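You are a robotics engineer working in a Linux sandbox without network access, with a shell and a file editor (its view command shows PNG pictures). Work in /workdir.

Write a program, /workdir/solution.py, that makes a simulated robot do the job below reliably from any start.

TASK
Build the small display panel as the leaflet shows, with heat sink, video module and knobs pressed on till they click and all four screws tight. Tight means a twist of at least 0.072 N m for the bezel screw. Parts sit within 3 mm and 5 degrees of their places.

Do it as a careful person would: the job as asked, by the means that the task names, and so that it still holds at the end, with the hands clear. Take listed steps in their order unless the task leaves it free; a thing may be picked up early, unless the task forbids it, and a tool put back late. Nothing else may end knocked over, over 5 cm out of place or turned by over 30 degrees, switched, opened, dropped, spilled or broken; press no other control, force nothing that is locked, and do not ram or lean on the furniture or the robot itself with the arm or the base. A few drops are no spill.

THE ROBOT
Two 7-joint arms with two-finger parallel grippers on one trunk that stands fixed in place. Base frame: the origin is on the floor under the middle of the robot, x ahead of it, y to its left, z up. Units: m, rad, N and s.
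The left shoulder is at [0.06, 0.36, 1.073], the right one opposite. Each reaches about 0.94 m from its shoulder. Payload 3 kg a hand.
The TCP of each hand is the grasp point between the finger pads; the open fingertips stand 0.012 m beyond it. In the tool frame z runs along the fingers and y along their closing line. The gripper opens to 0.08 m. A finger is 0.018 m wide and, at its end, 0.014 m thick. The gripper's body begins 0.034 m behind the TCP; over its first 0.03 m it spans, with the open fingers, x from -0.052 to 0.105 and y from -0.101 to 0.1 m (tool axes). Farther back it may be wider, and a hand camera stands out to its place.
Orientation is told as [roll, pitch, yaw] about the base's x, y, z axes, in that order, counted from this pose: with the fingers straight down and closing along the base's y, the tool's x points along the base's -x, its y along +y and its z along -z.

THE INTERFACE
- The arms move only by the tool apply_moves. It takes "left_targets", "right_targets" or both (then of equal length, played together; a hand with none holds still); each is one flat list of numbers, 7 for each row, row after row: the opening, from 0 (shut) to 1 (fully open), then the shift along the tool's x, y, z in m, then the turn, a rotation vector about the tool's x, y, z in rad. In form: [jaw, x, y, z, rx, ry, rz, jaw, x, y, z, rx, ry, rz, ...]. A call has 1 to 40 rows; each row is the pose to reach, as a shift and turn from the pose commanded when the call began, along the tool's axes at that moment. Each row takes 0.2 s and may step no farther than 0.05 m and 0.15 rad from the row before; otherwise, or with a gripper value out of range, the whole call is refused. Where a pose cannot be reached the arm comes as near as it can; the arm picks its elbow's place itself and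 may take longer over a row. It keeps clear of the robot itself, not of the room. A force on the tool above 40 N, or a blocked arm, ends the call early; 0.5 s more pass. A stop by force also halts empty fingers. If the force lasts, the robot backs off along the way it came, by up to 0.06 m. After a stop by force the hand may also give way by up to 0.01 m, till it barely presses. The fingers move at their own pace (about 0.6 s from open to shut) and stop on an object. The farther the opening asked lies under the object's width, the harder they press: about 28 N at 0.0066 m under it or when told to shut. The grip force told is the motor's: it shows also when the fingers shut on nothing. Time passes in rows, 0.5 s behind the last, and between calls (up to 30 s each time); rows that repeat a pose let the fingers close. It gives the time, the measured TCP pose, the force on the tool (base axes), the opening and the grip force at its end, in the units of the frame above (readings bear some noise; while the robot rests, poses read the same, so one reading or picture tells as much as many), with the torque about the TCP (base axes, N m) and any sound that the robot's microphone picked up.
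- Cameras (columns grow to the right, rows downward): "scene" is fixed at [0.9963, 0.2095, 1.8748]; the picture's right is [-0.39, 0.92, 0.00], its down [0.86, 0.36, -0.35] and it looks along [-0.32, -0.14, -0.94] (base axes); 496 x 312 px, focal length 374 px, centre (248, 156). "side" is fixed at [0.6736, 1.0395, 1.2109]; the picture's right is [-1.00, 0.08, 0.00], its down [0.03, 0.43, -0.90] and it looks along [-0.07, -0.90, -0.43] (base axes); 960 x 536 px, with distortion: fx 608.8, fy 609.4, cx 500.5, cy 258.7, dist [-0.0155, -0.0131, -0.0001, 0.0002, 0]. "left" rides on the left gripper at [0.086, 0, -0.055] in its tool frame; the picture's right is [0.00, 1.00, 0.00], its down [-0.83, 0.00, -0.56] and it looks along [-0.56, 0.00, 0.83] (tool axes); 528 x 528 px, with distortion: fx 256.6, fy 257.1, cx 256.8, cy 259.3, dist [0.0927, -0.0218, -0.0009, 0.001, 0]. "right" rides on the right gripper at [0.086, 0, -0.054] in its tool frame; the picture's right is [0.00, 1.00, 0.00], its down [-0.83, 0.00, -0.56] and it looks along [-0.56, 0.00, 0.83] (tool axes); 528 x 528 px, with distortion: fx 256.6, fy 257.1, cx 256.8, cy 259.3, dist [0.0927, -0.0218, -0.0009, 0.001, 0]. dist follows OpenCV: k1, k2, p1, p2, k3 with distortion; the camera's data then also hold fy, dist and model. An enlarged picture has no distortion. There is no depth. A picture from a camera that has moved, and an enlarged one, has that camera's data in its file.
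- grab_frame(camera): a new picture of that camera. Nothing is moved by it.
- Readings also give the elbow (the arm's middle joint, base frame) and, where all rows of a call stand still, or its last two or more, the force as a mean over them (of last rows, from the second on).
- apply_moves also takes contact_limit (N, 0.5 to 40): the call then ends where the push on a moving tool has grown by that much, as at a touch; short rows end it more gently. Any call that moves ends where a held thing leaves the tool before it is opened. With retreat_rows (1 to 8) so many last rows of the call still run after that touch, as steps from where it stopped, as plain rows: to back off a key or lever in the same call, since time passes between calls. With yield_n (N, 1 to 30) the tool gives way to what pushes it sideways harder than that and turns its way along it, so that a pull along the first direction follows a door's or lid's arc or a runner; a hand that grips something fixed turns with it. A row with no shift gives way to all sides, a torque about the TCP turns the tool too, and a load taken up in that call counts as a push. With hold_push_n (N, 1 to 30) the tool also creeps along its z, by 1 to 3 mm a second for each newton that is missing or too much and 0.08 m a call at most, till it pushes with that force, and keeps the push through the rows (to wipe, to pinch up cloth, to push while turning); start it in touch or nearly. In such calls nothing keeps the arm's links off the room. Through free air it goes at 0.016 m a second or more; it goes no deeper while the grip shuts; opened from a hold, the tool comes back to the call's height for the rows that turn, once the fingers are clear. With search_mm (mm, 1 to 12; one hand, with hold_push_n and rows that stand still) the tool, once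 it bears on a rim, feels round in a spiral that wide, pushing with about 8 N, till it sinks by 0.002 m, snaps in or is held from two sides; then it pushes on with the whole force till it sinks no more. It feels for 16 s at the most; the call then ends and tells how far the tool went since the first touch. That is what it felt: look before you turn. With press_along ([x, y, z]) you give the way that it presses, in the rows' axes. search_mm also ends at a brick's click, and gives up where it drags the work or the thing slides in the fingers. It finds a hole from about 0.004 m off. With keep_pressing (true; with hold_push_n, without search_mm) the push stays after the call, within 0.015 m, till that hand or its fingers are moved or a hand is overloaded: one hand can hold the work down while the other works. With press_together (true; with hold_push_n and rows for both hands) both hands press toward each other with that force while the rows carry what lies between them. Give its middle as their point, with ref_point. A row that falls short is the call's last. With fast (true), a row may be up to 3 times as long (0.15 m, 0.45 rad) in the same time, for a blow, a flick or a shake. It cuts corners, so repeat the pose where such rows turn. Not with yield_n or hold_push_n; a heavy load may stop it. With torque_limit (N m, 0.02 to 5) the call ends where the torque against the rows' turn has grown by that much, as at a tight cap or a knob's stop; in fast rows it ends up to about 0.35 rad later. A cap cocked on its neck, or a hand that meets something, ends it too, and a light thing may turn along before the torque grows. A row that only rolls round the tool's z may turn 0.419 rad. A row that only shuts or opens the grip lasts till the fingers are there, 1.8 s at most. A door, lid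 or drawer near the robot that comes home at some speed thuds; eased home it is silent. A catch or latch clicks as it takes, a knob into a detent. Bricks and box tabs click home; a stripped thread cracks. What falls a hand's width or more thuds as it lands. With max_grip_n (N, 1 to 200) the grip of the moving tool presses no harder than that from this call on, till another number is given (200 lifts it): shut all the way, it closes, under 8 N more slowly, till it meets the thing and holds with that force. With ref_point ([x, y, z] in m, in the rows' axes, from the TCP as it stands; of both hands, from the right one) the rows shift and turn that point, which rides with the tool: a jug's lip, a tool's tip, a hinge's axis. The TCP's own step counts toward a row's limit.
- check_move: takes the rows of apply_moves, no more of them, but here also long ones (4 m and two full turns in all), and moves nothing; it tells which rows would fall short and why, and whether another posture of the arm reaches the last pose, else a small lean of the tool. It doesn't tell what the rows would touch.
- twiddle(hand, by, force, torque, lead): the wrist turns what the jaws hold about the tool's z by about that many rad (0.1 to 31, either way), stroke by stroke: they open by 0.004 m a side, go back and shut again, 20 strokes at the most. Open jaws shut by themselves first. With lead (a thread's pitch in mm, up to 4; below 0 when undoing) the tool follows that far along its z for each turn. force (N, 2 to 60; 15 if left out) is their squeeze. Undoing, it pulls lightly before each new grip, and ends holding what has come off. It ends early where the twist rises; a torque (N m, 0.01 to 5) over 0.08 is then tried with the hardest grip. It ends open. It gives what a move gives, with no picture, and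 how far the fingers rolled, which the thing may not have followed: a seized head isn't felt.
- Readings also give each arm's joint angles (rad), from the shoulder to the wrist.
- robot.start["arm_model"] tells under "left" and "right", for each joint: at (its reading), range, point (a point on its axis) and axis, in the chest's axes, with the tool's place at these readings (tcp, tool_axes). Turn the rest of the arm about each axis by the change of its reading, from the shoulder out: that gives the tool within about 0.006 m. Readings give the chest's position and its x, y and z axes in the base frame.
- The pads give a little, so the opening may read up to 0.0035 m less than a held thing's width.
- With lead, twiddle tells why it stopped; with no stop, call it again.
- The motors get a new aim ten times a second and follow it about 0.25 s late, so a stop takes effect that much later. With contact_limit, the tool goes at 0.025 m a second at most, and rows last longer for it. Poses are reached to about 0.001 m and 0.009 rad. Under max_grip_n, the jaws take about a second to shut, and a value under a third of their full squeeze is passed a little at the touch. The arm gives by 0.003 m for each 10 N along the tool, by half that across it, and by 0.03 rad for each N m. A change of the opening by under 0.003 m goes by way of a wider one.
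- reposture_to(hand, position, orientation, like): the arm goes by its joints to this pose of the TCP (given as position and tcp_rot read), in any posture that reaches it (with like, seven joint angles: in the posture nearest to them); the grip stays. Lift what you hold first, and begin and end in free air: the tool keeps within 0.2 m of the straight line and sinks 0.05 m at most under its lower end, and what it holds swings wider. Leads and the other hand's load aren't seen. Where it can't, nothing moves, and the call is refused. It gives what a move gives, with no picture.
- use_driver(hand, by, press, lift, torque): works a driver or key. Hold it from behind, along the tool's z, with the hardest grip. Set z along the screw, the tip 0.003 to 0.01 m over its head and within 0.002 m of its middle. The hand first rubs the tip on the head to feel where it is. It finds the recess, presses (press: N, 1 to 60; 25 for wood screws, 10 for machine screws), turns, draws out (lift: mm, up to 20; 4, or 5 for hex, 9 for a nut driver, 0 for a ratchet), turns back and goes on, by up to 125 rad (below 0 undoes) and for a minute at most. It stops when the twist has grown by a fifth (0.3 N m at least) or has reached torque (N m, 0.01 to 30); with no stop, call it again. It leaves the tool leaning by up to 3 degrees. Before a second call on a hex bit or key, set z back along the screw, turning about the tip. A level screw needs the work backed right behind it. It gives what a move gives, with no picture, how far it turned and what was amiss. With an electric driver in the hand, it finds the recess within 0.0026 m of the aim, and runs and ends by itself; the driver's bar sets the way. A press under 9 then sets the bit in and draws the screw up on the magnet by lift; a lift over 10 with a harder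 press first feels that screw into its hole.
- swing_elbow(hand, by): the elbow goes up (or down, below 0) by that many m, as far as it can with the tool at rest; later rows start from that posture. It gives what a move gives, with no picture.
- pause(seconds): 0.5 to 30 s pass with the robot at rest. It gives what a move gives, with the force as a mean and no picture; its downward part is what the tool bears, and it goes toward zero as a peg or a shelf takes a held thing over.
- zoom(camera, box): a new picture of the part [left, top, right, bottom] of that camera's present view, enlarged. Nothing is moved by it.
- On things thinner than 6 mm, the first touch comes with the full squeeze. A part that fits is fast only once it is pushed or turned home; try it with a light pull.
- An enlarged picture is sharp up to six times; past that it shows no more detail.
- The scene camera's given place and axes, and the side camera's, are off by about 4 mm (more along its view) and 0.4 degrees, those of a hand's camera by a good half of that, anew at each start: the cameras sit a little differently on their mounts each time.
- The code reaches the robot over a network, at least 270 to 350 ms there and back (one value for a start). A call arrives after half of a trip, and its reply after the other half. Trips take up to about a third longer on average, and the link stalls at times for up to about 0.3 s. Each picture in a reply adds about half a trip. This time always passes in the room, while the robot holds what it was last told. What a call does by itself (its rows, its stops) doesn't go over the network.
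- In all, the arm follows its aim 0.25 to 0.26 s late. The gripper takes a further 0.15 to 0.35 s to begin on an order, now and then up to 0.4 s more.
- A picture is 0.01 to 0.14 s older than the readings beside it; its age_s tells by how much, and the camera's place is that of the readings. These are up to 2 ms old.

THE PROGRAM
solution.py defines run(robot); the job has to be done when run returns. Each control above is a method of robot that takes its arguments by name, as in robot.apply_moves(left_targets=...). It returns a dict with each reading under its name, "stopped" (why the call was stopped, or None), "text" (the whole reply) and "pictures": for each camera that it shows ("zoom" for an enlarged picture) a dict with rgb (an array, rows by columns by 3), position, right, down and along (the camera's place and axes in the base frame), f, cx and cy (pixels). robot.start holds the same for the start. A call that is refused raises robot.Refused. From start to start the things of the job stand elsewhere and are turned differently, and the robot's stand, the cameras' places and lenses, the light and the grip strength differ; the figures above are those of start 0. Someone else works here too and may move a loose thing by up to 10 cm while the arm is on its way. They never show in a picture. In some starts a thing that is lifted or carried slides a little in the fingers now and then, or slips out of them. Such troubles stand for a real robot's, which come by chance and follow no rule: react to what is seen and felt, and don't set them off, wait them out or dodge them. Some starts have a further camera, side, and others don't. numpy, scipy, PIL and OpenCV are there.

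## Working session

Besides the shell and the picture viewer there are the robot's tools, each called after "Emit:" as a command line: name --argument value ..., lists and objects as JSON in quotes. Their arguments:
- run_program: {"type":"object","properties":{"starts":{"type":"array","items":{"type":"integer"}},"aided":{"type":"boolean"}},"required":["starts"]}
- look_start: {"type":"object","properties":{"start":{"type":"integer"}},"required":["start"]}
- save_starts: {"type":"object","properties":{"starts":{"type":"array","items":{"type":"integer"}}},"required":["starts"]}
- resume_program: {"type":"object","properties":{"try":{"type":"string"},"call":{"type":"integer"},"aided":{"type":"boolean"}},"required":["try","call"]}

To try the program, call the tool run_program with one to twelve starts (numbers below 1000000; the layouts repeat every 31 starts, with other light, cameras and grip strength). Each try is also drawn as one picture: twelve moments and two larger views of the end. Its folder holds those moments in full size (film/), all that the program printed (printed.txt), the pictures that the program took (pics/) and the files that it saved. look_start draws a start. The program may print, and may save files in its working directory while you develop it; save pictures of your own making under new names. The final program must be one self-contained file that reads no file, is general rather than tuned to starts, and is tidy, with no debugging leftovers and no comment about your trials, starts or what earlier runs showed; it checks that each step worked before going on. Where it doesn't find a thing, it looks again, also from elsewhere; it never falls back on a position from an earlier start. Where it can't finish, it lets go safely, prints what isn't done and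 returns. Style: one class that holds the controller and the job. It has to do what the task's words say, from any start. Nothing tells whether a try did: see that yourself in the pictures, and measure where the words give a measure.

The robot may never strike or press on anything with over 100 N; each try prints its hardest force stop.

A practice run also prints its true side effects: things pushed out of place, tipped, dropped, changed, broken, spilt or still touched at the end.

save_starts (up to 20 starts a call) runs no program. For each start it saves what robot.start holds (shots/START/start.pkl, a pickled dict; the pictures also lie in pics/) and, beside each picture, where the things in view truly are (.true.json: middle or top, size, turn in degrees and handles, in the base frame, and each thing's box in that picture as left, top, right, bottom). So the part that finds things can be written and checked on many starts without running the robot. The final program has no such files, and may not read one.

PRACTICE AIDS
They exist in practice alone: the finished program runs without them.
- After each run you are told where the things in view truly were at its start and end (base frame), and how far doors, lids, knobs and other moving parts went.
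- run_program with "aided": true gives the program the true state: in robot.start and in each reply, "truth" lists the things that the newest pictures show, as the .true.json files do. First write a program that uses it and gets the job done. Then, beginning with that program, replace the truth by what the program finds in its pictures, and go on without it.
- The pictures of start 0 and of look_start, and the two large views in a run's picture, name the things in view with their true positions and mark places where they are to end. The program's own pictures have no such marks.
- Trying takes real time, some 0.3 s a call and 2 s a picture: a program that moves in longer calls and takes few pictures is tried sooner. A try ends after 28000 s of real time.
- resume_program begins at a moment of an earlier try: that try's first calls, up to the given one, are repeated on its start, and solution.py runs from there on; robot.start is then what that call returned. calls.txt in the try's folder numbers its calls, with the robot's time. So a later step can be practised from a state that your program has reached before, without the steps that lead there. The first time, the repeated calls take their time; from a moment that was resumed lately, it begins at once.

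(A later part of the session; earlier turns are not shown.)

```bash
cd /workdir; cat src/d_planning.py
```

```text
# ---------------------------------------------------------------- reach, room and grips

SHOULDERS = {"left": np.array([60, 360, 1073]), "right": np.array([60, -360, 1073])}
MID_TWIST = {"left": -45, "right": 45}
EYE = np.array([86, 0, -54.5])
FINGERTIP = 12.3
HIGH = BENCH + 305


def other_hand(hand):
    return HANDS[hand == HANDS[0]]


def stance(hand, tool):
    """A tool pose as place, lean and twist; the twist counts from the middle of the wrist's range."""
    lean = unit(np.cross(-Z, tool[:3, 2])) * angle(-Z, tool[:3, 2])
    closing = Rotation.from_rotvec(-lean, degrees=True).apply(tool[:3, 1])
    twist = bearing(closing) - 90 - bearing(tool[:3, 3] - SHOULDERS[hand]) - MID_TWIST[hand]
    return np.r_[tool[:3, 3], lean[:2], (twist + 180) % 360 - 180]


def tool_pose(hand, values):
    """The reverse of stance."""
    yaw = values[5] + MID_TWIST[hand] + bearing(values[:3] - SHOULDERS[hand])
    return nudged(pose(*values[:3], yaw) @ DOWN, np.r_[0, 0, 0, np.radians(values[3:5]), 0])


def glide(stances, pace):
    """A stance for each row on the way through the stances, with a gentle start and end."""
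    steps = np.abs(np.diff(stances, axis=0))
    turns = norm(steps[:, 3:5], axis=1) + steps[:, 5] + norm(steps[:, :2], axis=1) / 7
    rows = np.r_[0, np.cumsum(np.maximum(norm(steps[:, :3], axis=1) / 46, turns / 8.2))] / pace
    count = int(rows[-1] + 2.9)
    speeds = np.minimum(np.arange(count), np.arange(count)[::-1]).clip(0, 2) + 1
    marks = np.cumsum(speeds) * rows[-1] / speeds.sum()
    return np.column_stack([np.interp(marks, rows, column) for column in np.transpose(stances)])


def wrist(hand, tool):
    """From the shoulder to the wrist's middle, which lies behind the tool and beside its axis."""
    axis = tool[:3, 2]
    out = tool[:3, 3] - 207 * axis - SHOULDERS[hand]
    aside = unit(out - (out @ axis) * axis)
    return out - 88 * aside * (1 if aside @ (unit(out) + 0.5 * Z) > 0 else -1)


def backbend(hand, tool):
    """By how much the wrist bends backwards, if the elbow is up."""
    out, upper_arm, forearm = wrist(hand, tool), 327, 393
    cosine = (out @ out + forearm ** 2 - upper_arm ** 2) / (2 * forearm * norm(out))
    frame = pose(yaw=bearing(out), pitch=angle(out, Z) + np.degrees(np.arccos(min(cosine, 1))) + 12)
    return angle(frame[:3, 2], tool[:3, 2]) if frame[:3, 0] @ tool[:3, 2] < -0.15 else 0


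def overreach(hand, tool):
    """How far a pose lies beyond the arm's range, in mm or degrees; below 0 within it."""
    stretch, twist = norm(wrist(hand, tool)), abs(stance(hand, tool)[5])
    return max(270 - stretch, stretch - 717, twist - 140, angle(tool[:3, 2], -Z) - 88, backbend(hand, tool) - 26)


def strain(hand, tool, leeway=0.0):
    """How awkward a pose is for the arm; infinite where it is out of reach."""
    if overreach(hand, tool) > leeway:
        return np.inf
    stretch, twist = norm(wrist(hand, tool)) - leeway, stance(hand, tool)[5]
    return 5 / (719 - stretch) + (twist / 120) ** 2 + angle(tool[:3, 2], -Z) / 15


def arm_parts(hand, tool, jaw):
    out = wrist(hand, tool)
    forearm = pose(*SHOULDERS[hand] + out, bearing(-out), angle(-out, Z))
    fingers = [make_thing("finger", tool @ pose(y=side * jaw / 2, yaw=90 - side * 90)) for side in (1, -1)]
    return fingers + [make_thing("palm", tool), make_thing("forearm", forearm)]


def clearance(movers, scene, limit):
    """The least distance of the movers from the bench and the scene, or limit where that is less."""
    for mover in movers:
        points, centre = carry(mover.pose, mover.form.skin), middle(mover)
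        limit = min(limit, points[:, 2].min() - BENCH)
        for thing in scene:
            if limit > -10 and norm(middle(thing) - centre) < mover.form.radius + thing.form.radius + limit:
                limit = distance(thing, points, limit).min()
                limit = distance(mover, carry(thing.pose, thing.form.skin), limit).min()
    return limit


def in_sight(tool, place, radius, screens):
    """Whether a hand's camera has a free and near view of a level disc."""
    eye = carry(tool, EYE)
    x, y, z = carry(inv(tool), place) - EYE
    if not (-0.85 * z < x < 0.1 * z and abs(y) < 0.7 * z and norm([x, y, z]) < 420):
        return False
    ends = place + radius * np.array([X, Y, -X, -Y, 0 * Z])
    return not any(hidden(screen, ends + unit(eye - ends), eye).any() for screen in screens)


def viewpoints(place, span):
    """Tool poses that show the place from about span mm away, each with a cost."""
    options = []
    for way, slant, lean, stretch in product(range(0, 360, 20), (8, 22, 36, 50, 64), (0, 20, 40), (1, 1.35, 1.8)):
        if 0 < slant - lean < 38:
            eye = place + stretch * span * carry(pose(yaw=way, pitch=-slant), Z)
            options.append((abs(slant - 28) / 30 + 2 * stretch, pose(*eye, way, -lean) @ DOWN @ pose(*-EYE)))
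    return options


def flanks(width, place, turns=(0,), play=0, depth=0, cost=0):
    """Pairs of faces to grip: best at place, but also up to play mm along and depth mm down from it."""
    return [Record(width=width, frame=pose(*place, turn), play=play, depth=depth, cost=cost) for turn in turns]


def pinch(flank, pitch, side, along=0.0, bite=4.0, down=0.0, roll=0.0, skew=0.0, slack=7.0):
    """A grip whose pads hold the place bite mm from their end; side -1 or 1 puts it near a corner."""
    lower = down * flank.depth + flank.width / 2 * abs(np.tan(np.radians(roll)))
    frame = (flank.frame @ pose(along * flank.play, 0, -lower, skew, 0, roll) @ pose(pitch=pitch) @ DOWN
             @ pose(side * (bite - 9), 0, bite - FINGERTIP))
    awry = abs(roll) + abs(skew)
    cost = (flank.cost + abs(pitch) / 15 + abs(side + np.clip(pitch / 15, -1, 1)) / 2 + 3 * abs(along)
            + (4 - bite) + (7 - slack) + awry / 8)
    return Record(cost=cost, width=flank.width, gape=flank.width + slack + awry / 4, frame=frame)


def recipe(faces, seats=(), base=None, entry=6, push=0, grips=()):
    """How a thing is handled.

    seats: its places in the housing; base: the part that it is aimed by;
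    entry: how far over its place it may first touch; push: N to click it in.
    """
    grips = list(grips)
    for flank, pitch in product(faces, range(-50, 51, 5)):
        low_corner = np.clip(-pitch / 15, -1, 1)
        grips += [pinch(flank, pitch, low_corner, along) for along in ((0, -0.6, 0.6) if flank.play > 8 else [0])]
        if flank.width < 10:
            grips += [pinch(flank, pitch, side, bite=2.6) for side in {0, -low_corner}]
    return Record(faces=faces, grips=sorted(grips, key=lambda grip: grip.cost), seats=[pose(*seat) for seat in seats],
                  base=base, entry=entry, push=push)


DRIVER_GRIPS = [Record(cost=0, width=42, gape=62, frame=pose(0, -pitch / 9, 200 + pitch / 9, 90, -pitch) @ DOWN)
                for pitch in range(40, 71, 5)]
RECIPES = {  # in the leaflet's order
    "board": recipe(flanks(54, (0, 0, 1), (0, 180), 30) + flanks(33, (23, 0, 6.5), (0, 180), cost=4)
                    + flanks(13, (23, 0, 6.5), (90, 270), 9, cost=8), [(-22, 0, 9)], entry=27),
    "sink": recipe(flanks(30, (0, 0, 10.5), play=12, depth=8), [(-40, 0, 13.2)], "board", 4, 12),
    "video": recipe(flanks(40, (0, 0, 9.5), [0], 9, 2) + flanks(26, (0, 0, 9.5), [90], 15, 2),
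                    [(1, 0, 11.5)], "board", 5, 9),
    "speaker": recipe(flanks(34, (0, 0, 11.5), play=6, depth=8), [(51, 0, 4)], "board"),
    "display": recipe(flanks(56, (0, 0, 6), (0, 180), 40, 3), [(0, 0, 29.3)], entry=7),
    "bezel": recipe([flank for y in (-41.7, 41.7) for flank in flanks(33, (0, y, 4.3), (0, 180), 40)],
                    [(0, 0, 40)], entry=21),
    "screw": recipe(flanks(9, (0, 0, 13.2)), [(*at, 39.2) for at in HOLES], "bezel", 7),
    "driver": recipe([], entry=64, grips=DRIVER_GRIPS),
    "knob": recipe(flanks(30, (0, 0, 13), play=6, depth=9), [(*at, 47) for at in SHAFTS], "bezel", 13, 10),
}


def optimum(effort, limits, rounds):
    return differential_evolution(effort, limits, popsize=rounds // 8, maxiter=rounds, tol=0, polish=False).x


def contrive(hand, thing, flank, quarter, scene):
    """Searches a quarter turn for a grip on a thing in a tight spot or on its back, as near its top as can be."""
    def grip_for(values):
        grip = pinch(flank, *values[1:])
        grip.frame = pose(yaw=quarter + values[0] * (not thing.form.fold)) @ grip.frame
        return grip

    def effort(values):
        grip = grip_for(values)
        tool = thing.pose @ grip.frame
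        excess = max(overreach(hand, tool) + 0.5, angle(tool[:3, 2], -Z) - 60)
        if excess > 0:
            return 200 + excess
        lack = 3 - clearance(arm_parts(hand, tool, grip.gape), scene, 3)
        return grip.cost + lack * min(lack, 5)

    roll, skew = (20, 12) if thing.form.radius < 30 else (1, 1)
    limits = [(-45, 45), (-180, 180), (-1, 1), (-1, 1), (2, 4), (0, 1), (-roll, roll), (-skew, skew), (4, 7)]
    return grip_for(optimum(effort, limits, 50))


def stroke(hand, thing, scene):
    """Searches for a stroke of a fingertip on a thing that draws it into the open and into reach."""
    points, rings = carry(thing.pose, thing.form.skin), ((thing.form.radius + 12, 0), (60, 35), (100, 35))
    top = points[points[:, 2] > points[:, 2].max() - 0.8]
    halo = middle(thing) + [out * heading(a) + up * Z for (out, up), a in product(rings, range(0, 360, 15))]

    def stroke_for(values):
        side, share, x, y, jaw, way = values[3:]
        touch = (1 - share) * top.mean(0) + share * top[(top @ heading(side)).argmax()]
        start = tool_pose(hand, np.r_[touch, values[:3]]) @ pose(x, y + np.sign(y) * jaw / 2, -FINGERTIP)
        shifts = np.outer((0, 15, 40), heading(way))
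        tools = [shifted(start, shift) for shift in shifts]
        if (excess := max(overreach(hand, tool) for tool in tools) + 1) > 0:
            return Record(effort=2000 + excess, room=-1)
        room = clearance([part for tool in tools for part in arm_parts(hand, tool, jaw)], scene, 2)
        drawn = [make_thing(thing.kind, shifted(thing.pose, shift + 3 * Z)) for shift in shifts[1:]]
        lack = 2 - room - clearance(drawn, scene, 0) - clearance(arm_parts(hand, start, jaw)[:2], [thing], 0)
        crowd = np.any([distance(other, halo + shifts[-1], 1) < 0 for other in scene], 0).sum()
        far = min(norm(middle(drawn[-1]) - shoulder) for shoulder in SHOULDERS.values())
        effort = 40 * lack + crowd + far / 20 + max(far - 880, 0) ** 2 / 30 + strain(hand, start) + share
        return Record(effort=effort, room=room, hand=hand, jaw=jaw, start=start, shift=shifts[-1])

    limits = [(-40, 40), (-40, 40), (-135, 135), (0, 360), (0, 0.7), (-9, 9), (-14, 14), (0, 70), (0, 360)]
    return stroke_for(optimum(lambda values: stroke_for(values).effort, limits, 80))


def alike(thing, frame, cost=0):
    """Places (cost, pose) in which a thing lies as it does in frame."""
    twists = (0, -10, 10, -20, 20) if thing.kind == "driver" else [0]  # it swivels in its holder
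    turns = [0] if thing.kind in ONE_WAY else np.arange(0, 360, 360 / (thing.form.fold or 24))
    return [(cost + abs(twist) / 4, frame @ pose(yaw=turn + twist)) for turn, twist in product(turns, twists)]


def rests(thing, spot):
    """Ways (cost, pose) to set a thing down on the bench: so that it tips upright, or else onto its side."""
    form, places = thing.form, []
    leans = {0: 0, 12: 2, 24: 5, 36: 9, 45: 14, 90: 24, 97: 26, 104: 29, 180: 60}
    if form.radius > 30:  # the fingertips reach below a flat part
        leans, spot = {0: 0}, spot + 4 * Z
    for lean, cost in ({0: 0, 78: 24, 90: 27} if thing.kind == "screw" else leans).items():
        sides = range(0, 360, 90 if form.fold else 15) if lean % 180 else [0]
        for way, side in product(range(0, 360, 30 if lean else 15), sides):
            away = abs(way - 180) * (45 < lean < 135)  # its top should face the robot
            if away < 100:
                places.append((cost + away / 30, resting(form, pose(yaw=way, pitch=lean) @ pose(yaw=side), spot)))
    return places


def bit_places(screw):
    """Places for the driver on a screw. Leaning it towards the robot gains reach."""
    recess = carry(screw.pose, screw.form.high * Z)
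    ways = [bearing(recess - SHOULDERS[hand]) + turn for hand, turn in product(HANDS, (0, -20, 20))]
    return [(1.5 * lean, pose(*recess, way, -lean) @ pose(yaw=-90)) for way, lean in product(ways, range(16))]


def best_place(hand, places, grip, jaw, scene, bound=np.inf, leeway=0.0):
    """Of the places for a thing, the one where the grip has most ease and room, with its cost."""
    best = None
    rated = [(cost + strain(hand, frame @ grip, leeway / 2), frame) for cost, frame in places if cost < bound]
    for cost, frame in sorted(rated, key=lambda pair: pair[0]):
        if cost >= bound - 0.2:
            break
        room = clearance(arm_parts(hand, frame @ grip, jaw), scene, 3)
        if room + leeway > 0.2 and cost + (3 - room) ** 2 / 2 < bound:
            bound, best = cost + (3 - room) ** 2 / 2, frame
    return (np.inf, None) if best is None else (bound, best)
```

```bash
cd /workdir; head -c 29000 src/e_builder.py
```

```text
# ---------------------------------------------------------------- the controller and the job

SMALL = {"sink": 0.6, "video": 0.6, "speaker": 0.7, "knob": 0.65, "screw": 0.52}  # least quality of a fit
LARGE = {  # where each is looked for first, in the housing's frame, with the height of its middle
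    "leaflet": (0, 300, 126), "holder": (300, 100, 21), "tray": (300, 0, -8.5), "screwdriver": (300, 0, -1),
    "rest": (-300, 0, -12), "board": (-300, 0, 4), "display": (-300, 0, 3.6), "bezel": (-300, 0, 8),
}
LEANS = {  # how each may lie, from the likely to the unlikely
    **dict.fromkeys(SMALL, [(0, 15, 30), (90, 180), (45, 60, 75, 105, 120, 135, 150, 165)]),
    **dict.fromkeys(("board", "display", "bezel"), [(0,), (10, 22), (35,)]),
    "screw": [(0, 25, 78), (90, 180), (45, 63, 105, 120, 150)], "driver": [(0,), (85, 95), (15, 70, 110)],
}
STATIONS = [(-330, -85), (-330, 60), (-50, 60), (-30, -85), (220, -85), (200, 60), (460, 60), (480, -85)]
SURFACES = ("tray", "rest", "stand", "holder", "nest", "housing", "board", "display", "bezel")
SURE = 3.5  # evidence that no look-alike reaches
AWKWARD = 14  # the effort of a plan from which on a better one is sought
CEILING = BENCH + 450
RELAXED = [-0.35, 0.1, 0.0, 2.1, 0.0, 0.95, -0.35]  # joint angles of a parked arm
TILE = [107, 5, 407, 305]
TORQUE = 0.15  # N m, twice what counts as tight
SCREW_HOME = 35.2  # height of a tight screw's tip in the housing


class PanelBuilder:
    """A step that goes wrong raises RuntimeError; it is then tried again from what the cameras show."""

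    def __init__(self, robot):
        self.robot = robot
        self.reading = robot.start
        self.aim = {hand: self.tool(hand) for hand in HANDS}
        self.jaw = {hand: 80.0 for hand in HANDS}
        self.lens = {hand: robot.start["pictures"][hand] for hand in HANDS}
        self.camera = {hand: inv(self.tool(hand)) @ make_view(self.lens[hand], hand, pose()).told for hand in HANDS}
        self.mount = {hand: pose() for hand in HANDS}
        self.things = []
        self.lost = {}
        self.surveys = 0
        self.panel = None
        self.driver_home = None

    # ------------------------------------------------------------ what is where

    def tool(self, hand):
        roll, pitch, yaw = np.degrees(self.reading[f"{hand}_tcp_rot"])
        return pose(*1000 * np.array(self.reading[f"{hand}_position"]), yaw, pitch, roll) @ DOWN

    def opening(self, hand):
        return 1000 * self.reading[f"{hand}_gripper_width"]

    def clicked(self):
        return "snap" in str(self.reading.get("heard"))

    def each(self, kind):
        return [thing for thing in self.things if thing.kind == kind]

    def load(self, hand):
        return next((thing for thing in self.things if thing.hand == hand), None)

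    def lose(self, part, how):
        self.things = [thing for thing in self.things if thing is not part]
        self.lost[part.kind] = np.array(part.trail[-8:] + [middle(part)])
        raise RuntimeError(f"the {part.kind} {how}")

    def others(self, but):
        return [thing for thing in self.things if thing is not but]

    def near(self, part):
        return [thing for thing in self.others(part) if distance(thing, middle(part)[None], 250)[0] < 250]

    def arm(self, hand):
        return arm_parts(hand, self.tool(hand), self.opening(hand))

    def scene(self, hand):
        """All that a hand has to keep clear of."""
        return [thing for thing in self.things if thing.hand != hand] + self.arm(other_hand(hand))

    def screens(self, hand, but):
        """All that may hide a thing from a hand's camera."""
        return self.others(but) + self.arm(hand)[:2] + self.arm(other_hand(hand))

    # ------------------------------------------------------------ moving

    def rows(self, hand, poses):
        values, before = [], np.zeros(3)
        for frame in poses:
            shift, turn = np.split(difference(pose(), inv(self.aim[hand]) @ frame), 2)
            before = min(turn, turn - 2 * np.pi * unit(turn), key=lambda same: norm(same - before))
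            values += [min(self.jaw[hand] / 80, 1), *shift / 1000, *before]
        return {f"{hand}_targets": [float(value) for value in values]}

    def send(self, hand, poses, **options):
        """Runs the poses as rows, keeps track of the commanded pose, and tells why they stopped."""
        for first in range(0, len(poses), 40):
            part, start = poses[first:first + 40], self.aim[hand]
            self.reading = self.robot.apply_moves(**self.rows(hand, part), **options)
            stopped, tool = self.reading["stopped"], self.tool(hand)
            way, error = difference(start, part[-1]), difference(part[-1], tool)
            if stopped or "hold_push_n" in options or norm(error[:3]) > 6:
                self.aim[hand] = tool
            elif norm(self.reading[f"{hand}_ft_force"]) > 5:
                self.aim[hand] = part[-1]
            else:
                self.aim[hand] = nudged(part[-1], error * min(0.8, 0.25 + norm(way[:3]) / 400))
            dropped = "left the tool" in (stopped or "")
            if load := self.load(hand):
                done = np.argmin([norm(frame[:3, 3] - tool[:3, 3]) for frame in part]) + 1
                load.trail += [carry(frame @ load.held, load.form.middle) for frame in part[:done]]
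                load.pose = tool @ load.held
                load.fast |= self.clicked()
                if dropped or self.opening(hand) < 3:
                    self.lose(load, "slipped out of the fingers")
            elif dropped:  # late news of a slip that is already known
                return self.send(hand, poses[first:], **options)
            if stopped:
                return stopped
        return ""

    def move(self, hand, goal):
        if self.send(hand, between(self.aim[hand], goal, 15, 5) + [goal] * 2):
            raise RuntimeError(f"the {hand} hand was stopped")

    def feel(self, hand, goal, force, step=2.0):
        """Moves slowly towards goal, and tells whether the hand met something."""
        return bool(self.send(hand, between(self.aim[hand], goal, step, 3) + [goal], contact_limit=force))

    def set_jaw(self, hand, opening):
        self.jaw[hand] = opening
        self.send(hand, [self.aim[hand]])

    def room(self, hand, tool, scene, limit):
        load = self.load(hand)
        movers = arm_parts(hand, tool, max(self.jaw[hand], self.opening(hand)))
        return clearance(movers + ([make_thing(load.kind, tool @ load.held)] if load else []), scene, limit)

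    def climb(self, hand, course, scene):
        """How high a hand must be at each stance of a course, if it never goes down again."""
        level, levels = course[0, 2], []
        for values in course:
            while level < CEILING and self.room(hand, tool_pose(hand, np.r_[values[:2], level, values[3:]]), scene, 14) < 14:
                level += 8
            levels.append(level)
        return np.array(levels[1:] + [level])

    def route(self, hand, goal):
        """A clear way to goal, or None. A load is kept low, so that it cannot fall far."""
        scene, load = self.scene(hand), self.load(hand)
        start, end = stance(hand, self.aim[hand]), stance(hand, goal)
        for pull in (0, 70, 160):
            half = (start + end) / 2
            half[:3] += pull * heading(bearing(SHOULDERS[hand] - half[:3]))
            course = np.vstack([start, glide([start, half, end], 0.5)])
            there, back = self.climb(hand, course, scene), self.climb(hand, course[::-1], scene)[::-1]
            low, top = np.minimum(there, back), max(there[-1], back[0])
            straight = np.maximum(low, np.linspace(there[0], back[-1], len(low)))
            for levels in (low, straight, top + 50) if load else (straight, low, top + 50):
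                course[:, 2] = levels
                way = [tool_pose(hand, values) for values in glide([start, *course, end], 0.55 if load else 1)] + [goal]
                if (low.max() < CEILING and all(norm(wrist(hand, tool)) < 719 for tool in way)
                        and all(self.room(hand, tool, scene, 1) > 0 for tool in way) and self.reaches(hand, way)):
                    return way
        return None

    def reaches(self, hand, way):
        sparse = way[::-(len(way) // 30 + 1)][::-1]
        return "fall short" not in self.robot.check_move(**self.rows(hand, sparse))["text"]

    def follow(self, hand, way):
        if way is None:
            raise RuntimeError(f"the {hand} hand has no clear way")
        stopped = any(self.send(hand, leg) for leg in np.array_split(way, len(way) // 20 + 1))
        if not stopped and 6 < offset(self.tool(hand), way[-1]) < 30:
            self.move(hand, way[-1])
        if stopped or offset(self.tool(hand), way[-1]) > 6:
            raise RuntimeError(f"the {hand} hand did not arrive")

    def travel(self, hand, goal):
        way = self.route(hand, goal)
        if way is None and self.wound_up(hand):
            self.park(hand)
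            way = self.route(hand, goal)
        self.follow(hand, way)

    def wound_up(self, hand):
        """Whether the shoulder joints have turned against each other, which takes away from their range."""
        return abs(self.reading[f"{hand}_joint angles"][2]) > 1

    def park(self, hand):
        goal = pose(600, 1.55 * SHOULDERS[hand][1], HIGH) @ DOWN
        if offset(self.aim[hand], goal) > 20:
            self.follow(hand, self.route(hand, goal))
        if self.wound_up(hand):
            position, orientation = (list(self.reading[f"{hand}_{name}"]) for name in ("position", "tcp_rot"))
            self.reading = self.robot.reposture_to(hand=hand, position=position, orientation=orientation, like=RELAXED)
            self.aim[hand] = self.tool(hand)

    def make_ready(self, hand):
        self.park(other_hand(hand))
        if self.wound_up(hand):
            self.park(hand)

    def take_hand(self, place):
        """The hand nearer to a place; the other makes way."""
        hand = min(HANDS, key=lambda name: norm(place - SHOULDERS[name]) + norm(place - self.aim[name][:3, 3]) / 4)
        self.make_ready(hand)
        return hand

    # ------------------------------------------------------------ looking

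    def picture(self, hand, box):
        reply = self.robot.zoom(camera=hand, box=[int(value) for value in box])
        return make_view(reply["pictures"]["zoom"], hand, self.mount[hand])

    def zoom(self, hand, points, margin):
        """An enlarged picture of the points and of margin mm around them."""
        lens = self.lens[hand]
        full = min(lens["rgb"].shape[:2])
        local = carry(inv(self.tool(hand) @ self.camera[hand] @ self.mount[hand]), np.atleast_2d(points))
        flat = np.vstack([(local[:, :2] + by) / local[:, 2:].clip(1) for by in (-margin, margin)]).clip(-1.1, 1.1)
        flat *= 1 + lens["dist"][0] * (flat ** 2).sum(1, keepdims=True)
        pixels = (flat * lens["f"] + [lens["cx"], lens["cy"]]).clip(0, full)
        size = int(max(np.ptp(pixels, axis=0).max(), full / 6))
        corner = np.rint((pixels.min(0) + pixels.max(0) - size) / 2).clip(0, full - size)
        return self.picture(hand, [*corner, *(corner + size)])

    def face(self, hand, place, radius, span, but=None, views=(), apart=28):
        """Brings a camera to where it sees the place, from another side than in the views, if it can."""
        scene = self.scene(hand)
        screens = [thing for thing in scene if thing is not but]
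        now = stance(hand, self.aim[hand])

        def suits(tool):
            sight = carry(tool, EYE) - place
            return (all(angle(sight, view.pose[:3, 3] - place) > apart for view in views)
                    and in_sight(tool, place, radius, screens))

        def effort(cost, tool):
            return cost + strain(hand, tool) + norm((stance(hand, tool) - now) / [300, 300, 300, 90, 90, 120])

        if suits(self.aim[hand]) and 0.6 < norm(carry(self.aim[hand], EYE) - place) / span < 1.7:
            return True
        options = sorted(((effort(*option), option[1]) for option in viewpoints(place, span)), key=lambda pair: pair[0])
        for cost, tool in options:
            if cost < np.inf and suits(tool) and self.room(hand, tool, scene, 25) > 24:
                if way := self.route(hand, tool):
                    self.follow(hand, way)
                    return True
        return False

    def close_up(self, hand, points, margin, but=None):
        """An enlarged picture with the other known small parts painted out, lest they be taken for the one sought."""
        view = self.zoom(hand, points, margin)
        decoys = [part for part in self.others(but) if part.kind in SMALL and not self.concealed(part, view)]
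        mask = (covered(view, decoys) & ~covered(view, [but] if but else [])).astype(np.uint8)
        view.image = cv2.inpaint(view.image.astype(np.uint8), mask, 2, cv2.INPAINT_TELEA).astype(np.float32)
        return view

    def concealed(self, part, view):
        points = carry(part.pose, part.form.skin)
        return np.any([hidden(thing, points, view.pose[:3, 3]) for thing in self.others(part)], 0).mean() > 0.85

    def views_of(self, hand, thing, margin):
        """Pictures of a thing from two sides, as far as the hand can get them."""
        views, points = [], carry(thing.pose, thing.form.skin)
        top = np.r_[middle(thing)[:2], points[:, 2].max()]
        radius, span = min(0.7 * thing.form.radius, 15), min(140 + thing.form.radius, 230)
        while len(views) < 2 and any(self.face(hand, top, size, span, thing, views) for size in (radius, 0)):
            views.append(self.close_up(hand, points, margin, thing))
        return views

    def credit(self, kind, found, but=None):
        """The evidence of a fit, or none where that would put the thing into something else or into mid-air."""
        part, scene = make_thing(kind, found.pose), self.others(but)
        depth = -min(distance(thing, middle(part)[None], 0)[0] for thing in scene)
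        sunk = depth > min(part.form.radius / 5, 4.5) or clearance([part], [], 0) < -7
        return 0 if sunk or clearance([part], scene, 21) > 20 else found.evidence

    def look(self, hand, part):
        """Measures a part's pose from two sides, and returns the evidence for it: 0 if it is not there."""
        views, screens, fits = self.views_of(hand, part, 22), self.screens(hand, part), []
        if not views:
            return 0
        for leans in LEANS[part.kind]:
            frames = [part.pose] + attitudes(part.form, middle(part), leans)
            fits.append(locate(part.form, views, frames, 20, (20, 20, 5), screens))
            found = max(fits, key=lambda each: self.credit(part.kind, each, part))
            if found.quality > 0.8:
                break
        if found.quality < 0.53 or self.credit(part.kind, found, part) < 1.8:
            return 0
        backwards = part.kind in ONE_WAY and found.pose[:3, 0] @ self.panel[:3, 0] < 0
        part.pose, part.trail = found.pose @ pose(yaw=180 * backwards), []
        return found.evidence

    def find_housing(self):
        """Finds the housing, and calibrates both cameras on it from above all that stands on the bench."""
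        form = SHAPES["housing"]
        for place in ([720, 60, BENCH + 44], [720, -150, BENCH + 44], [720, 270, BENCH + 44]):
            hand = self.take_hand(place)
            self.travel(hand, pose(place[0] - 20, place[1], HIGH + 40) @ DOWN)
            frames = [frame @ pose(yaw=180) for frame in attitudes(form, np.array(place), [0])]
            found = sweep(form, [self.picture(hand, [40, 0, 480, 440])], frames, 170)
            if found.quality > 0.6:
                break
        else:
            raise RuntimeError("the housing is not to be seen")
        housing, unknown, matches = make_thing("housing", found.pose), make_thing("unknown", found.pose), []
        self.things = [unknown]
        for hand, end in zip(HANDS, (-30, 30)):
            self.park(other_hand(hand))
            views = []
            while len(views) < 4 and self.face(hand, carry(housing.pose, [end, 0, 39]), 0, 330, unknown, views, 33):
                views.append(self.zoom(hand, carry(housing.pose, form.skin), 8))
                screens = self.screens(hand, unknown)
                found = locate(form, views[-1:], [housing.pose], 12, (20, 3, 0.5), screens)
                if found.quality > 0.6:
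                    matches.append(match_edges(form, found.pose, views[-1], 0.8, screens))
            if sum(match.view.hand == hand for match in matches) < 2:
                raise RuntimeError(f"the {hand} camera shows the housing too badly")
        frame, self.mount = calibrate(housing.pose, matches)
        self.panel = housing.pose = pose(*frame[:3, 3], bearing(frame[:3, 0]))
        self.things = [housing, make_thing("nest", self.panel)]
        return True

    def tile(self, place):
        """A picture of the bench from high over a place."""
        hand = self.take_hand(place)
        out = (place - SHOULDERS[hand])[:2]
        self.travel(hand, pose(*SHOULDERS[hand][:2] + unit(out) * min(norm(out), 765), HIGH) @ DOWN)
        return self.picture(hand, TILE)

    def missing(self, kinds):
        return [kind for kind in kinds if len(self.each(kind)) < (len(RECIPES[kind].seats) if kind in RECIPES else 1)]

    def find_large(self, kind, tiles, centre):
        form = SHAPES[kind]
        frames = attitudes(form, centre, [87 if kind == "screwdriver" else 0])
        if kind == "leaflet":
            frames = [frame for frame in frames if frame[:3, 1] @ self.panel[:3, 1] > 0.7]
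        near = sorted(tiles, key=lambda tile: abs((tile.pose[:3, 3] - centre) @ self.panel[:3, 0]))[:4]
        found = sweep(form, near, frames, 200)
        if found.quality > (0.65 if kind in RECIPES else 0.5) and found.evidence > 1:
            self.things.append(make_thing(kind, found.pose))
            if kind == "holder":
                self.driver_home = shifted(found.pose, 6 * Z)
                self.things.append(make_thing("driver", self.driver_home))
            if kind == "bezel" and not self.each("stand"):
                self.things.append(make_thing("stand", found.pose))

    def find_small(self, tiles):
        """Looks closely at each speck in the tiles, till no small part is missing."""
        spots = [(score, place, tile) for tile in tiles for score, place in specks(tile, self.things)]
        spots = sorted(spots, key=lambda spot: (spot[0] < 0.22, spot[1][1] if spot[0] >= 0.22 else -spot[0]))
        empty = []
        for _, place, tile in spots:
            if not self.missing(SMALL) or len(empty) > 12:
                break
            known = [(onto_level(tile, middle(part), place[2]), part.form.radius + 3)
                     for part in self.things if part.kind in SMALL]
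            if all(norm(place - centre) > radius for centre, radius in known + empty) and not self.identify(place):
                empty.append((place, 12))

    def identify(self, place):
        hand = self.take_hand(place)
        if not self.face(hand, place + 8 * Z, 6, 210):
            return False
        view, screens = self.close_up(hand, place, 45), self.screens(hand, None)
        for kind, patch in product(self.missing(SMALL), self.patches(place, 20)):
            window = Record(view=view, screens=screens, spot=np.r_[place[:2], patch[2]], reach=SHAPES[kind].radius + 4)
            found = self.recognise(kind, window, sum(LEANS[kind][:self.surveys], ()))
            part = make_thing(kind, found.pose)
            new = all(norm(middle(part) - middle(twin)) > 9 for twin in self.things if twin.kind in SMALL)
            if new and found.quality > SMALL[kind] and self.credit(kind, found) > 1.5:
                self.things.append(part)
                return True
        return False

    def survey(self):
        """Looks over the whole bench, each time from other places, for all that has not been found."""
        shift = min(self.surveys, 1) * heading(137 * self.surveys) * [110, 45, 0]
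        self.surveys += 1
        tiles = [self.tile(carry(self.panel, [x, y, 0] + shift)) for x, y in STATIONS]
        for side in (1, 0, -1):
            for kind in self.missing(LARGE):
                self.find_large(kind, tiles, carry(self.panel, np.multiply(LARGE[kind], [side, 1, 1])))
        if self.missing(("leaflet", "holder")):
            raise RuntimeError("the tall things on the bench are not all to be seen")
        self.find_small(tiles)

    def patches(self, place, reach):
        """A spot on each broad surface that lies within reach of a place."""
        spread = np.linspace(-reach, reach, 7)
        points = np.stack(np.meshgrid(place[0] + spread, place[1] + spread, BENCH + np.arange(0, 72, 1.5)), -1)
        filled = np.any([distance(thing, points, 1) < 0.7 for thing in self.things if thing.kind in SURFACES], 0)
        tops = (filled * points[..., 2]).max(2).clip(BENCH)
        return [np.r_[np.median(points[tops == top, 0, :2], 0), top] for top in np.unique(tops)[::-1]
                if (tops == top).sum() > 5]

    def windows(self, form, trail):
        """Pictures of patches of the bench and of what stands on it, ever farther from a trail."""
        pitch = min(4 * form.radius, 70)
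        grid = [np.median(trail, 0)[:2] + pitch * np.array(by) for by in product(range(-8, 9), repeat=2)]
        offs = [norm(trail[:, :2] - place, axis=1) for place in grid]
        for place in ranked((-off.min() - off.mean(), place) for off, place in zip(offs, grid) if off.min() < 140):
            for patch in self.patches(place, pitch / 2):
                hand, spot, reach = self.take_hand(patch), np.r_[place, patch[2]], 0.6 * pitch
                if self.face(hand, patch + 8 * Z, 0, 120 + 3 * min(form.radius, 50)):
                    view = self.close_up(hand, spot + 8 * Z, reach + form.radius + 5)
                    yield Record(view=view, screens=self.screens(hand, None), spot=spot, reach=reach)

    def recognise(self, kind, window, leans):
        form = SHAPES[kind]
        frames = [resting(form, frame, window.spot) for frame in attitudes(form, window.spot, leans)]
        return locate(form, [window.view], frames, window.reach, (20, form.radius / 5, 5), window.screens)

    def suspects(self, kind, trail):
        """Poses in which a lost thing may be: first as it may well lie, then in any way."""
        likely, possible, unlikely = LEANS[kind]
        windows = []
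        if kind == "driver":
            yield self.driver_home
        for window in self.windows(SHAPES[kind], trail):
            windows.append(window)
            if self.credit(kind, found := self.recognise(kind, window, likely + possible)) > 1.8:
                yield found.pose
        fits = [self.recognise(kind, window, likely + possible + unlikely) for window in windows]
        yield from ranked((self.credit(kind, found), found.pose) for found in fits)[:16]

    def hunt(self, kind):
        """Looks for a thing that has fallen or was moved. A doubtful find counts only if there is no better one."""
        finds = []
        for frame in self.suspects(kind, self.lost[kind]):
            part = make_thing(kind, frame)
            if all(norm(middle(part) - middle(tried)) > 8 for _, tried in finds):
                self.things.append(part)
                finds.append((self.look(self.take_hand(middle(part)), part), self.things.pop()))
                if finds[-1][0] > SURE:
                    break
        else:
            self.survey()
        if self.missing([kind]):
            self.things += ranked(find for find in finds if find[0])[:1]
        del self.lost[kind]

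    def fetch(self, kind, rank=lambda thing: 0):
        """The loose thing of a kind that ranks first, newly measured."""
        if kind in self.lost:
            self.hunt(kind)
        if all(thing.fitted for thing in self.each(kind)):
            self.survey()
        loose = [thing for thing in self.each(kind) if not thing.fitted]
        if not loose:
            raise RuntimeError(f"no loose {kind} is to be seen")
        part = min(loose, key=rank)
        hand = self.take_hand(middle(part))
        if not self.look(hand, part):
            self.lose(part, "is not where it was")
        if distance(self.each("housing")[0], middle(part)[None], 20)[0] < 20:
            covered_up = any(bezel.fitted or bezel is part for bezel in self.each("bezel"))
            self.gauge(hand, "bezel" if covered_up else "housing")
        return part

    def gauge(self, hand, kind):
        """Measures how the panel has shifted in its nest, by the housing or by a part fitted to it."""
        base = self.each(kind)[0]
        seat = RECIPES[kind].seats[0] if kind in RECIPES else pose()
        view = self.zoom(hand, carry(self.panel @ seat, base.form.skin), 5)
        guesses = [self.panel @ seat @ pose(x, y) for x, y in ((0, 0), *product((-1.5, 1.5), repeat=2))]
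        found = best_fit(base.form, guesses, [view], (2, 0.3, 0.05), self.screens(hand, base), 2)
        if found.quality < 0.6 or found.evidence < 2.5:
            return
        frame = found.pose @ inv(seat)
        panel = pose(*frame[:2, 3], self.panel[2, 3], bearing(frame[:3, 0]))
        for thing in self.things:
            if thing.fitted or thing.kind == "housing":
                thing.pose = panel @ inv(self.panel) @ thing.pose
        self.panel = panel

    # ------------------------------------------------------------ handling

    def plan(self, part, *errands, grips=None):
        """The best hand and grip to bring a part to one place of each errand, or None."""
        scene, best, bound = self.others(part), None, np.inf
        for grip, hand in product(grips or RECIPES[part.kind].grips, HANDS):
            base = grip.cost + norm(middle(part) - SHOULDERS[hand]) / 200
            cost, start = best_place(hand, alike(part, part.pose, base), grip.frame, grip.gape, self.things, bound)
            for places in errands:
                if cost < bound:
                    cost += best_place(hand, places, grip.frame, grip.width + 3, scene, bound - cost)[0]
            if cost < bound:
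                bound, best = cost, Record(hand=hand, grip=grip, start=start, effort=cost - 4 * len(errands))
        return best

    def plan_hard(self, part, *errands):
        """The same, but where the usual grips won't do, with others that suit just the way in which the part lies."""
        if (plan := self.plan(part, *errands)) and plan.effort < AWKWARD:
            return plan
        steps, near = RECIPES[part.kind], self.near(part) + [part]
        quarters = range(0, 360, 360 // (part.form.fold or 4))
        grips = [contrive(hand, part, flank, turn, near) for hand, flank, turn in product(HANDS, steps.faces, quarters)]
        return self.plan(part, *errands, grips=grips + steps.grips)

    def spare_places(self, part):
        """Ways to set a part down for a new grip, at the freest spots in front of the housing."""
        scene, level = self.others(part), BENCH - self.panel[2, 3]
        spots = carry(self.panel, [[x, -160, level] for x in range(-300, 301, 25)])
        rooms = np.min([distance(thing, spots + 5 * Z, 60 + part.form.radius) for thing in scene], 0)
        merits = rooms - norm(spots - middle(part), axis=1) / 30
        return [(cost + (merits.max() - merits[i]) / 10, frame)
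                for i in np.argsort(-merits)[:3] for cost, frame in rests(part, spots[i])
                if part.kind in SMALL or clearance([make_thing(part.kind, shifted(frame, 3 * Z))], scene, 3) > 2]

    def pick(self, part, plan):
        if plan is None:
            raise RuntimeError(f"no hand can grip the {part.kind}")
        hand, grip, form = plan.hand, plan.grip, part.form
        closing = (plan.start @ grip.frame)[:3, 1]
        up = unit(Z - closing[2] * closing)
        self.make_ready(hand)
        self.jaw[hand] = grip.gape
        self.travel(hand, shifted(plan.start @ grip.frame, 45 * up))
        screens = self.screens(hand, part)
        view = self.zoom(hand, carry(part.pose, form.edges[:, :3]), 6)
        guesses = [part.pose] + search(form, [view], [part.pose], 3, 1)
        found = best_fit(form, guesses, [view], (2, 0.1, 0.3), screens)
        if found.quality < 0.4 and len(seen_edges(form, part.pose, view, screens)) > 40:
            raise RuntimeError(f"the {part.kind} has moved")
        start = shifted(plan.start, (carry(found.pose, form.middle) - middle(part)) * [1, 1, 0])
        if self.feel(hand, start @ grip.frame, 4, 4) and difference(start @ grip.frame, self.tool(hand))[2] > 2:
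            raise RuntimeError(f"the fingers met something at the {part.kind}")
        self.close_on(part, hand, grip, start)
        self.move(hand, shifted(self.aim[hand], (84 if part.kind == "driver" else 18) * up))

    def close_on(self, part, hand, grip, start):
        self.set_jaw(hand, 0)
        if 
```

```bash
cd /workdir; tail -c +29001 src/e_builder.py
```

```text
not -4.5 < self.opening(hand) - grip.width < 2.5:
            raise RuntimeError(f"the fingers missed the {part.kind}")
        held = inv(grip.frame)  # the pads centre the part and turn it flat against them
        part.held = nudged(held, difference(held, inv(self.tool(hand)) @ start) * [1, 0, 1, 0, 1, 0])
        part.hand, part.fast = hand, False

    def has_slid(self, part):
        """Looks whether a part has slid in the fingers, and takes that into account."""
        tool, screens = self.tool(part.hand), self.screens(part.hand, part)
        views = [self.zoom(part.hand, carry(part.pose, part.form.edges[:, :3]), 10)]
        found = fit(part.form, part.pose, views, (2, 2, 5), screens)
        if found.quality < 0.75:
            slides = product((0, -3, 3), (0, -3, 3), (0, -7, 7))
            guesses = [tool @ pose(x, 0, z, pitch=pitch) @ part.held for x, z, pitch in slides]
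            found = best_fit(part.form, guesses, views, (2, 2, 5), screens, max(1.5, 2 * part.form.grain))
        shift = carry(found.pose, part.form.middle) - middle(part)
        turned = angle(part.pose[:3, 2], found.pose[:3, 2]) > 1.5 + 70 / part.form.radius
        if found.evidence < 3 or norm(shift * [1, 1, 0.6]) < 1.4 and not turned:
            return False
        part.pose = found.pose if turned or part.kind not in SMALL else shifted(part.pose, shift)
        part.held = inv(tool) @ part.pose
        return True

    def hover(self, part, places, height):
        """Carries a part over the best of the places, which it returns."""
        for _ in range(3):
            jaw, scene = self.opening(part.hand) + 4, self.others(part)
            place = best_place(part.hand, places, inv(part.held), jaw, scene, leeway=3)[1]
            if place is None:
                raise RuntimeError(f"the {part.kind} is held badly")
            self.travel(part.hand, shifted(place @ inv(part.held), height * Z))
            if not self.has_slid(part):
                break
        return place

    def touch(self, hand, goal, jaw=0):
        """Lowers the empty fingers towards goal, and tells whether they met something."""
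        self.make_ready(hand)
        self.set_jaw(hand, jaw)
        self.travel(hand, shifted(goal, 22 * Z))
        return self.feel(hand, goal, 3)

    def press(self, hand, force, axis=Z, rows=None, **options):
        along = [float(value) for value in -axis @ self.aim[hand][:3, :3]]
        return self.send(hand, rows or [self.aim[hand]] * 8, hold_push_n=force, press_along=along, **options)

    def put(self, part, places, steps=recipe([], entry=0)):
        """Lowers the held part onto its place, feels for the way in where it sticks, and lets go."""
        hand = part.hand
        seat = inv(self.panel) @ self.hover(part, places, steps.entry + 14)
        if steps.base:
            self.gauge(hand, steps.base)
        goal = self.panel @ seat @ inv(part.held)
        self.move(hand, shifted(goal, (steps.entry + 2) * Z))
        self.feel(hand, shifted(goal, -(2 if steps.push else 4) * Z), 3, 1.2)
        if steps.push:
            self.press(hand, steps.push)
        if steps.entry and not part.fast and difference(goal, self.tool(hand))[2] > 2:
            self.press(hand, max(steps.push, 8), search_mm=3)
        self.release(hand)

    def release(self, hand):
        if load := self.load(hand):
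            load.hand = None
        self.set_jaw(hand, self.jaw[hand] or self.opening(hand) + 5)
        self.move(hand, shifted(self.aim[hand], 35 * Z))

    # ------------------------------------------------------------ fitting parts

    def seated(self, part, seat):
        places = [frame for _, frame in alike(part, seat)]
        error = min((difference(frame, part.pose) for frame in places), key=lambda step: abs(step[5]))
        proud = 3 if RECIPES[part.kind].push or part.kind == "screw" else 1.8
        return (norm(error[:2]) < 3 and error[2] < proud and tilt(part.pose) < 1 + 60 / part.form.radius
                and (abs(np.degrees(error[5])) < 4 or not part.form.fold))

    def press_home(self, part):
        """Presses a seated part with the shut fingertips, harder where it has not clicked yet."""
        if plan := self.plan(part):
            self.touch(plan.hand, plan.start @ plan.grip.frame)
            self.press(plan.hand, RECIPES[part.kind].push * (0.7 if part.fast else 2))
            part.fast |= self.clicked()
            self.move(plan.hand, shifted(self.aim[plan.hand], 35 * Z))

    def drag(self, part):
        """Draws a part that no hand can grip a little way, with a fingertip on its top."""
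        best = min((stroke(hand, part, self.near(part)) for hand in HANDS), key=lambda each: each.effort)
        if best.room < 0 or not self.touch(best.hand, shifted(best.start, -5 * Z), best.jaw):
            self.lose(part, "is not to be got at")
        hand, start = best.hand, self.aim[best.hand]
        self.press(hand, 3, rows=[start] * 3 + between(start, shifted(start, best.shift), 3, 3))
        part.pose = shifted(part.pose, best.shift)
        self.move(hand, shifted(self.aim[hand], 35 * Z))

    def set_aside(self, part):
        """Moves a part to a free spot, turning it upright or towards that."""
        places = self.spare_places(part)
        if plan := self.plan_hard(part, places):
            self.pick(part, plan)
            self.put(part, places)
        else:
            self.drag(part)

    def free_cramped(self):
        """Moves out a screw or knob that no hand could get at once the bezel is on, till there is none."""
        for kind in list(self.lost):
            self.hunt(kind)
        present, parts = self.things, self.each("screw") + self.each("knob")
        self.things = present + [make_thing(kind, self.panel @ seat)
                                 for kind in ("display", "bezel", "screw") for seat in RECIPES[kind].seats]
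        cramped = next((part for part in parts if not (plan := self.plan_hard(part)) or plan.effort > AWKWARD), None)
        self.things = present
        if cramped:
            self.set_aside(self.fetch(cramped.kind, lambda thing: thing is not cramped))
        return not cramped

    def take_stock(self):
        """Finds all parts, with up to three surveys, and makes them easy to get at."""
        self.survey()
        if self.missing(RECIPES) and self.surveys < 3:
            return False
        self.persist(self.free_cramped)
        return True

    def install(self, kind):
        """Brings a part to a free seat, by way of the bench where it needs a new grip, or finds it seated."""
        steps = RECIPES[kind]
        seats = [self.panel @ seat for seat in steps.seats]
        seats = [seat for seat in seats if all(offset(twin.pose, seat) > 9 for twin in self.each(kind) if twin.fitted)]
        part = self.fetch(kind, lambda thing: min(offset(thing.pose, seat) for seat in seats) * (9 + tilt(thing.pose)))
        if any(self.seated(part, seat) or part.fast and offset(part.pose, seat) < 5 for seat in seats):
            if steps.push:
                self.press_home(part)
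            part.fitted = part.fast or not steps.push
            return part.fitted
        places = [place for seat, drop in product(seats, (0, 2, 4) if kind == "screw" else [0])
                  for place in alike(part, shifted(seat, drop * Z), 2 * drop + 4 * (seat[0, 3] < self.panel[0, 3] - 20))]
        if plan := (self.plan if steps.push else self.plan_hard)(part, places):
            self.pick(part, plan)
            self.put(part, places, steps)
        else:
            self.set_aside(part)
        return False

    # ------------------------------------------------------------ driving screws

    def take_driver(self):
        if held := [driver for driver in self.each("driver") if driver.hand]:
            return held[0]
        driver = self.fetch("driver")
        plan = self.plan(driver, *(bit_places(screw) for screw in self.each("screw") if not screw.fast))
        if plan and tilt(driver.pose) < 10:
            self.driver_home = pose(*plan.start[:3, 3], bearing(plan.start[:3, 0]))
        self.pick(driver, plan)
        return driver

    def sight(self, driver, screw):
        """Looks at bit and screw with the free hand, and tells where the driver's tip has to go."""
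        helper = other_hand(driver.hand)
        views = self.views_of(helper, screw, 32)
        if not views:
            raise RuntimeError("there is no view of the screw")
        screens = [thing for thing in self.screens(helper, screw) if thing is not driver]
        head = locate(screw.form, views, [screw.pose], 4, (5, 5, 3), screens)
        bit = fit(SHAPES["bit"], driver.pose, views, (1, 0.1, 0.1), screens, 2.2)
        if min(head.quality, bit.quality) < 0.45:
            raise RuntimeError("the bit is not to be seen over the screw")
        screw.pose = head.pose
        return carry(screw.pose, screw.form.high * Z) + difference(bit.pose, driver.pose)[:3]

    def set_bit(self, driver, recess):
        """Lowers the bit till it touches, and again where it has landed off the middle."""
        hand, axis = driver.hand, driver.pose[:3, 2]
        goal = shifted(self.tool(hand), recess - driver.pose[:3, 3])
        for tolerance in (0.7, 0.8, 1.0, 1.2, 1.4):
            self.move(hand, shifted(goal, 3 * axis))
            touched = self.feel(hand, shifted(goal, -6 * axis), 2.5, 1)
            miss = np.cross(axis, np.cross(recess - driver.pose[:3, 3], axis))
            if touched and norm(miss) < tolerance:
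                return
            goal = shifted(goal, 0.6 * miss)
        raise RuntimeError("the bit does not land in the screw")

    def tighten(self, seat):
        """The driver runs while it is pushed; the wrist's slight turn sets the axis whose twist is watched."""
        screw = min(self.each("screw"), key=lambda thing: offset(self.panel @ seat, thing.pose))
        driver = self.take_driver()
        hand, helper = driver.hand, other_hand(driver.hand)
        self.park(helper)
        self.hover(driver, bit_places(screw), 9)
        self.set_bit(driver, self.sight(driver, screw))
        axis = driver.pose[:3, 2]
        rows = [nudged(self.aim[hand], np.r_[0, 0, 0, -0.001 * row * axis]) for row in range(1, 41)]
        twisted = "torque grew" in self.press(hand, 12, axis, rows, torque_limit=TORQUE)
        self.move(hand, shifted(self.aim[hand], 16 * axis))
        view, home = self.zoom(helper, middle(screw), 18), self.panel[2, 3] + SCREW_HOME
        guesses = [pose(*screw.pose[:2, 3], home + rise) for rise in np.arange(-1, 5, 0.7)]
        found = best_fit(screw.form, guesses, [view], (0.3, 1, 1), self.screens(helper, screw), 1.2)
        screw.pose, screw.fast = found.pose, twisted and found.pose[2, 3] < home + 1.7
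        return screw.fast

    def stow_driver(self):
        driver = self.each("driver")[0] if any(self.load(hand) for hand in HANDS) else self.fetch("driver")
        if not driver.hand and offset(driver.pose, self.driver_home) < 10 and tilt(driver.pose) < 8:
            return True
        driver = self.take_driver()
        self.park(other_hand(driver.hand))
        self.put(driver, [(abs(twist), self.driver_home @ pose(yaw=twist)) for twist in (0, -7, 7)], RECIPES["driver"])
        return False

    # ------------------------------------------------------------ the job

    def recover(self):
        """After a setback, sets a held part down and draws the hands back. The driver stays in its hand."""
        for hand in HANDS:
            load = self.load(hand)
            if self.room(hand, self.aim[hand], self.scene(hand), 10) < 10:
                self.move(hand, shifted(self.aim[hand], 30 * Z)) if load else self.release(hand)
            if load and load.kind != "driver":
                self.put(load, self.spare_places(load))

    def persist(self, step, *arguments, tries=12):
        """Repeats a step till it finds its work done, and tells whether it did."""
        for _ in range(tries):
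            try:
                self.recover()
                if step(*arguments):
                    return True
            except (RuntimeError, self.robot.Refused) as setback:
                print(f"Setback: {setback}")
        return False

    def clear_hands(self):
        for hand in sorted(HANDS, key=lambda name: not self.load(name)):
            if self.load(hand):
                self.stow_driver()
            self.park(hand)
        return True

    def build(self):
        jobs = [("find the housing", self.find_housing), ("find the parts", self.take_stock)]
        for kind, steps in RECIPES.items():
            jobs += [(f"fit {kind} {i + 1}", self.install, kind) for i in range(len(steps.seats))]
            if kind == "screw":
                jobs += [(f"tighten screw {i}", self.tighten, seat) for i, seat in enumerate(steps.seats, 1)]
                jobs += [("put the driver back", self.stow_driver)]
        while jobs and self.persist(*jobs[0][1:]):
            jobs.pop(0)
        undone = [job[0] for job in jobs] + ["clear the hands"] * (not self.persist(self.clear_hands, tries=3))
        print("Not done: " + ", ".join(undone) if undone else "The panel is built.")


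def run(robot):
    PanelBuilder(robot).build()
```

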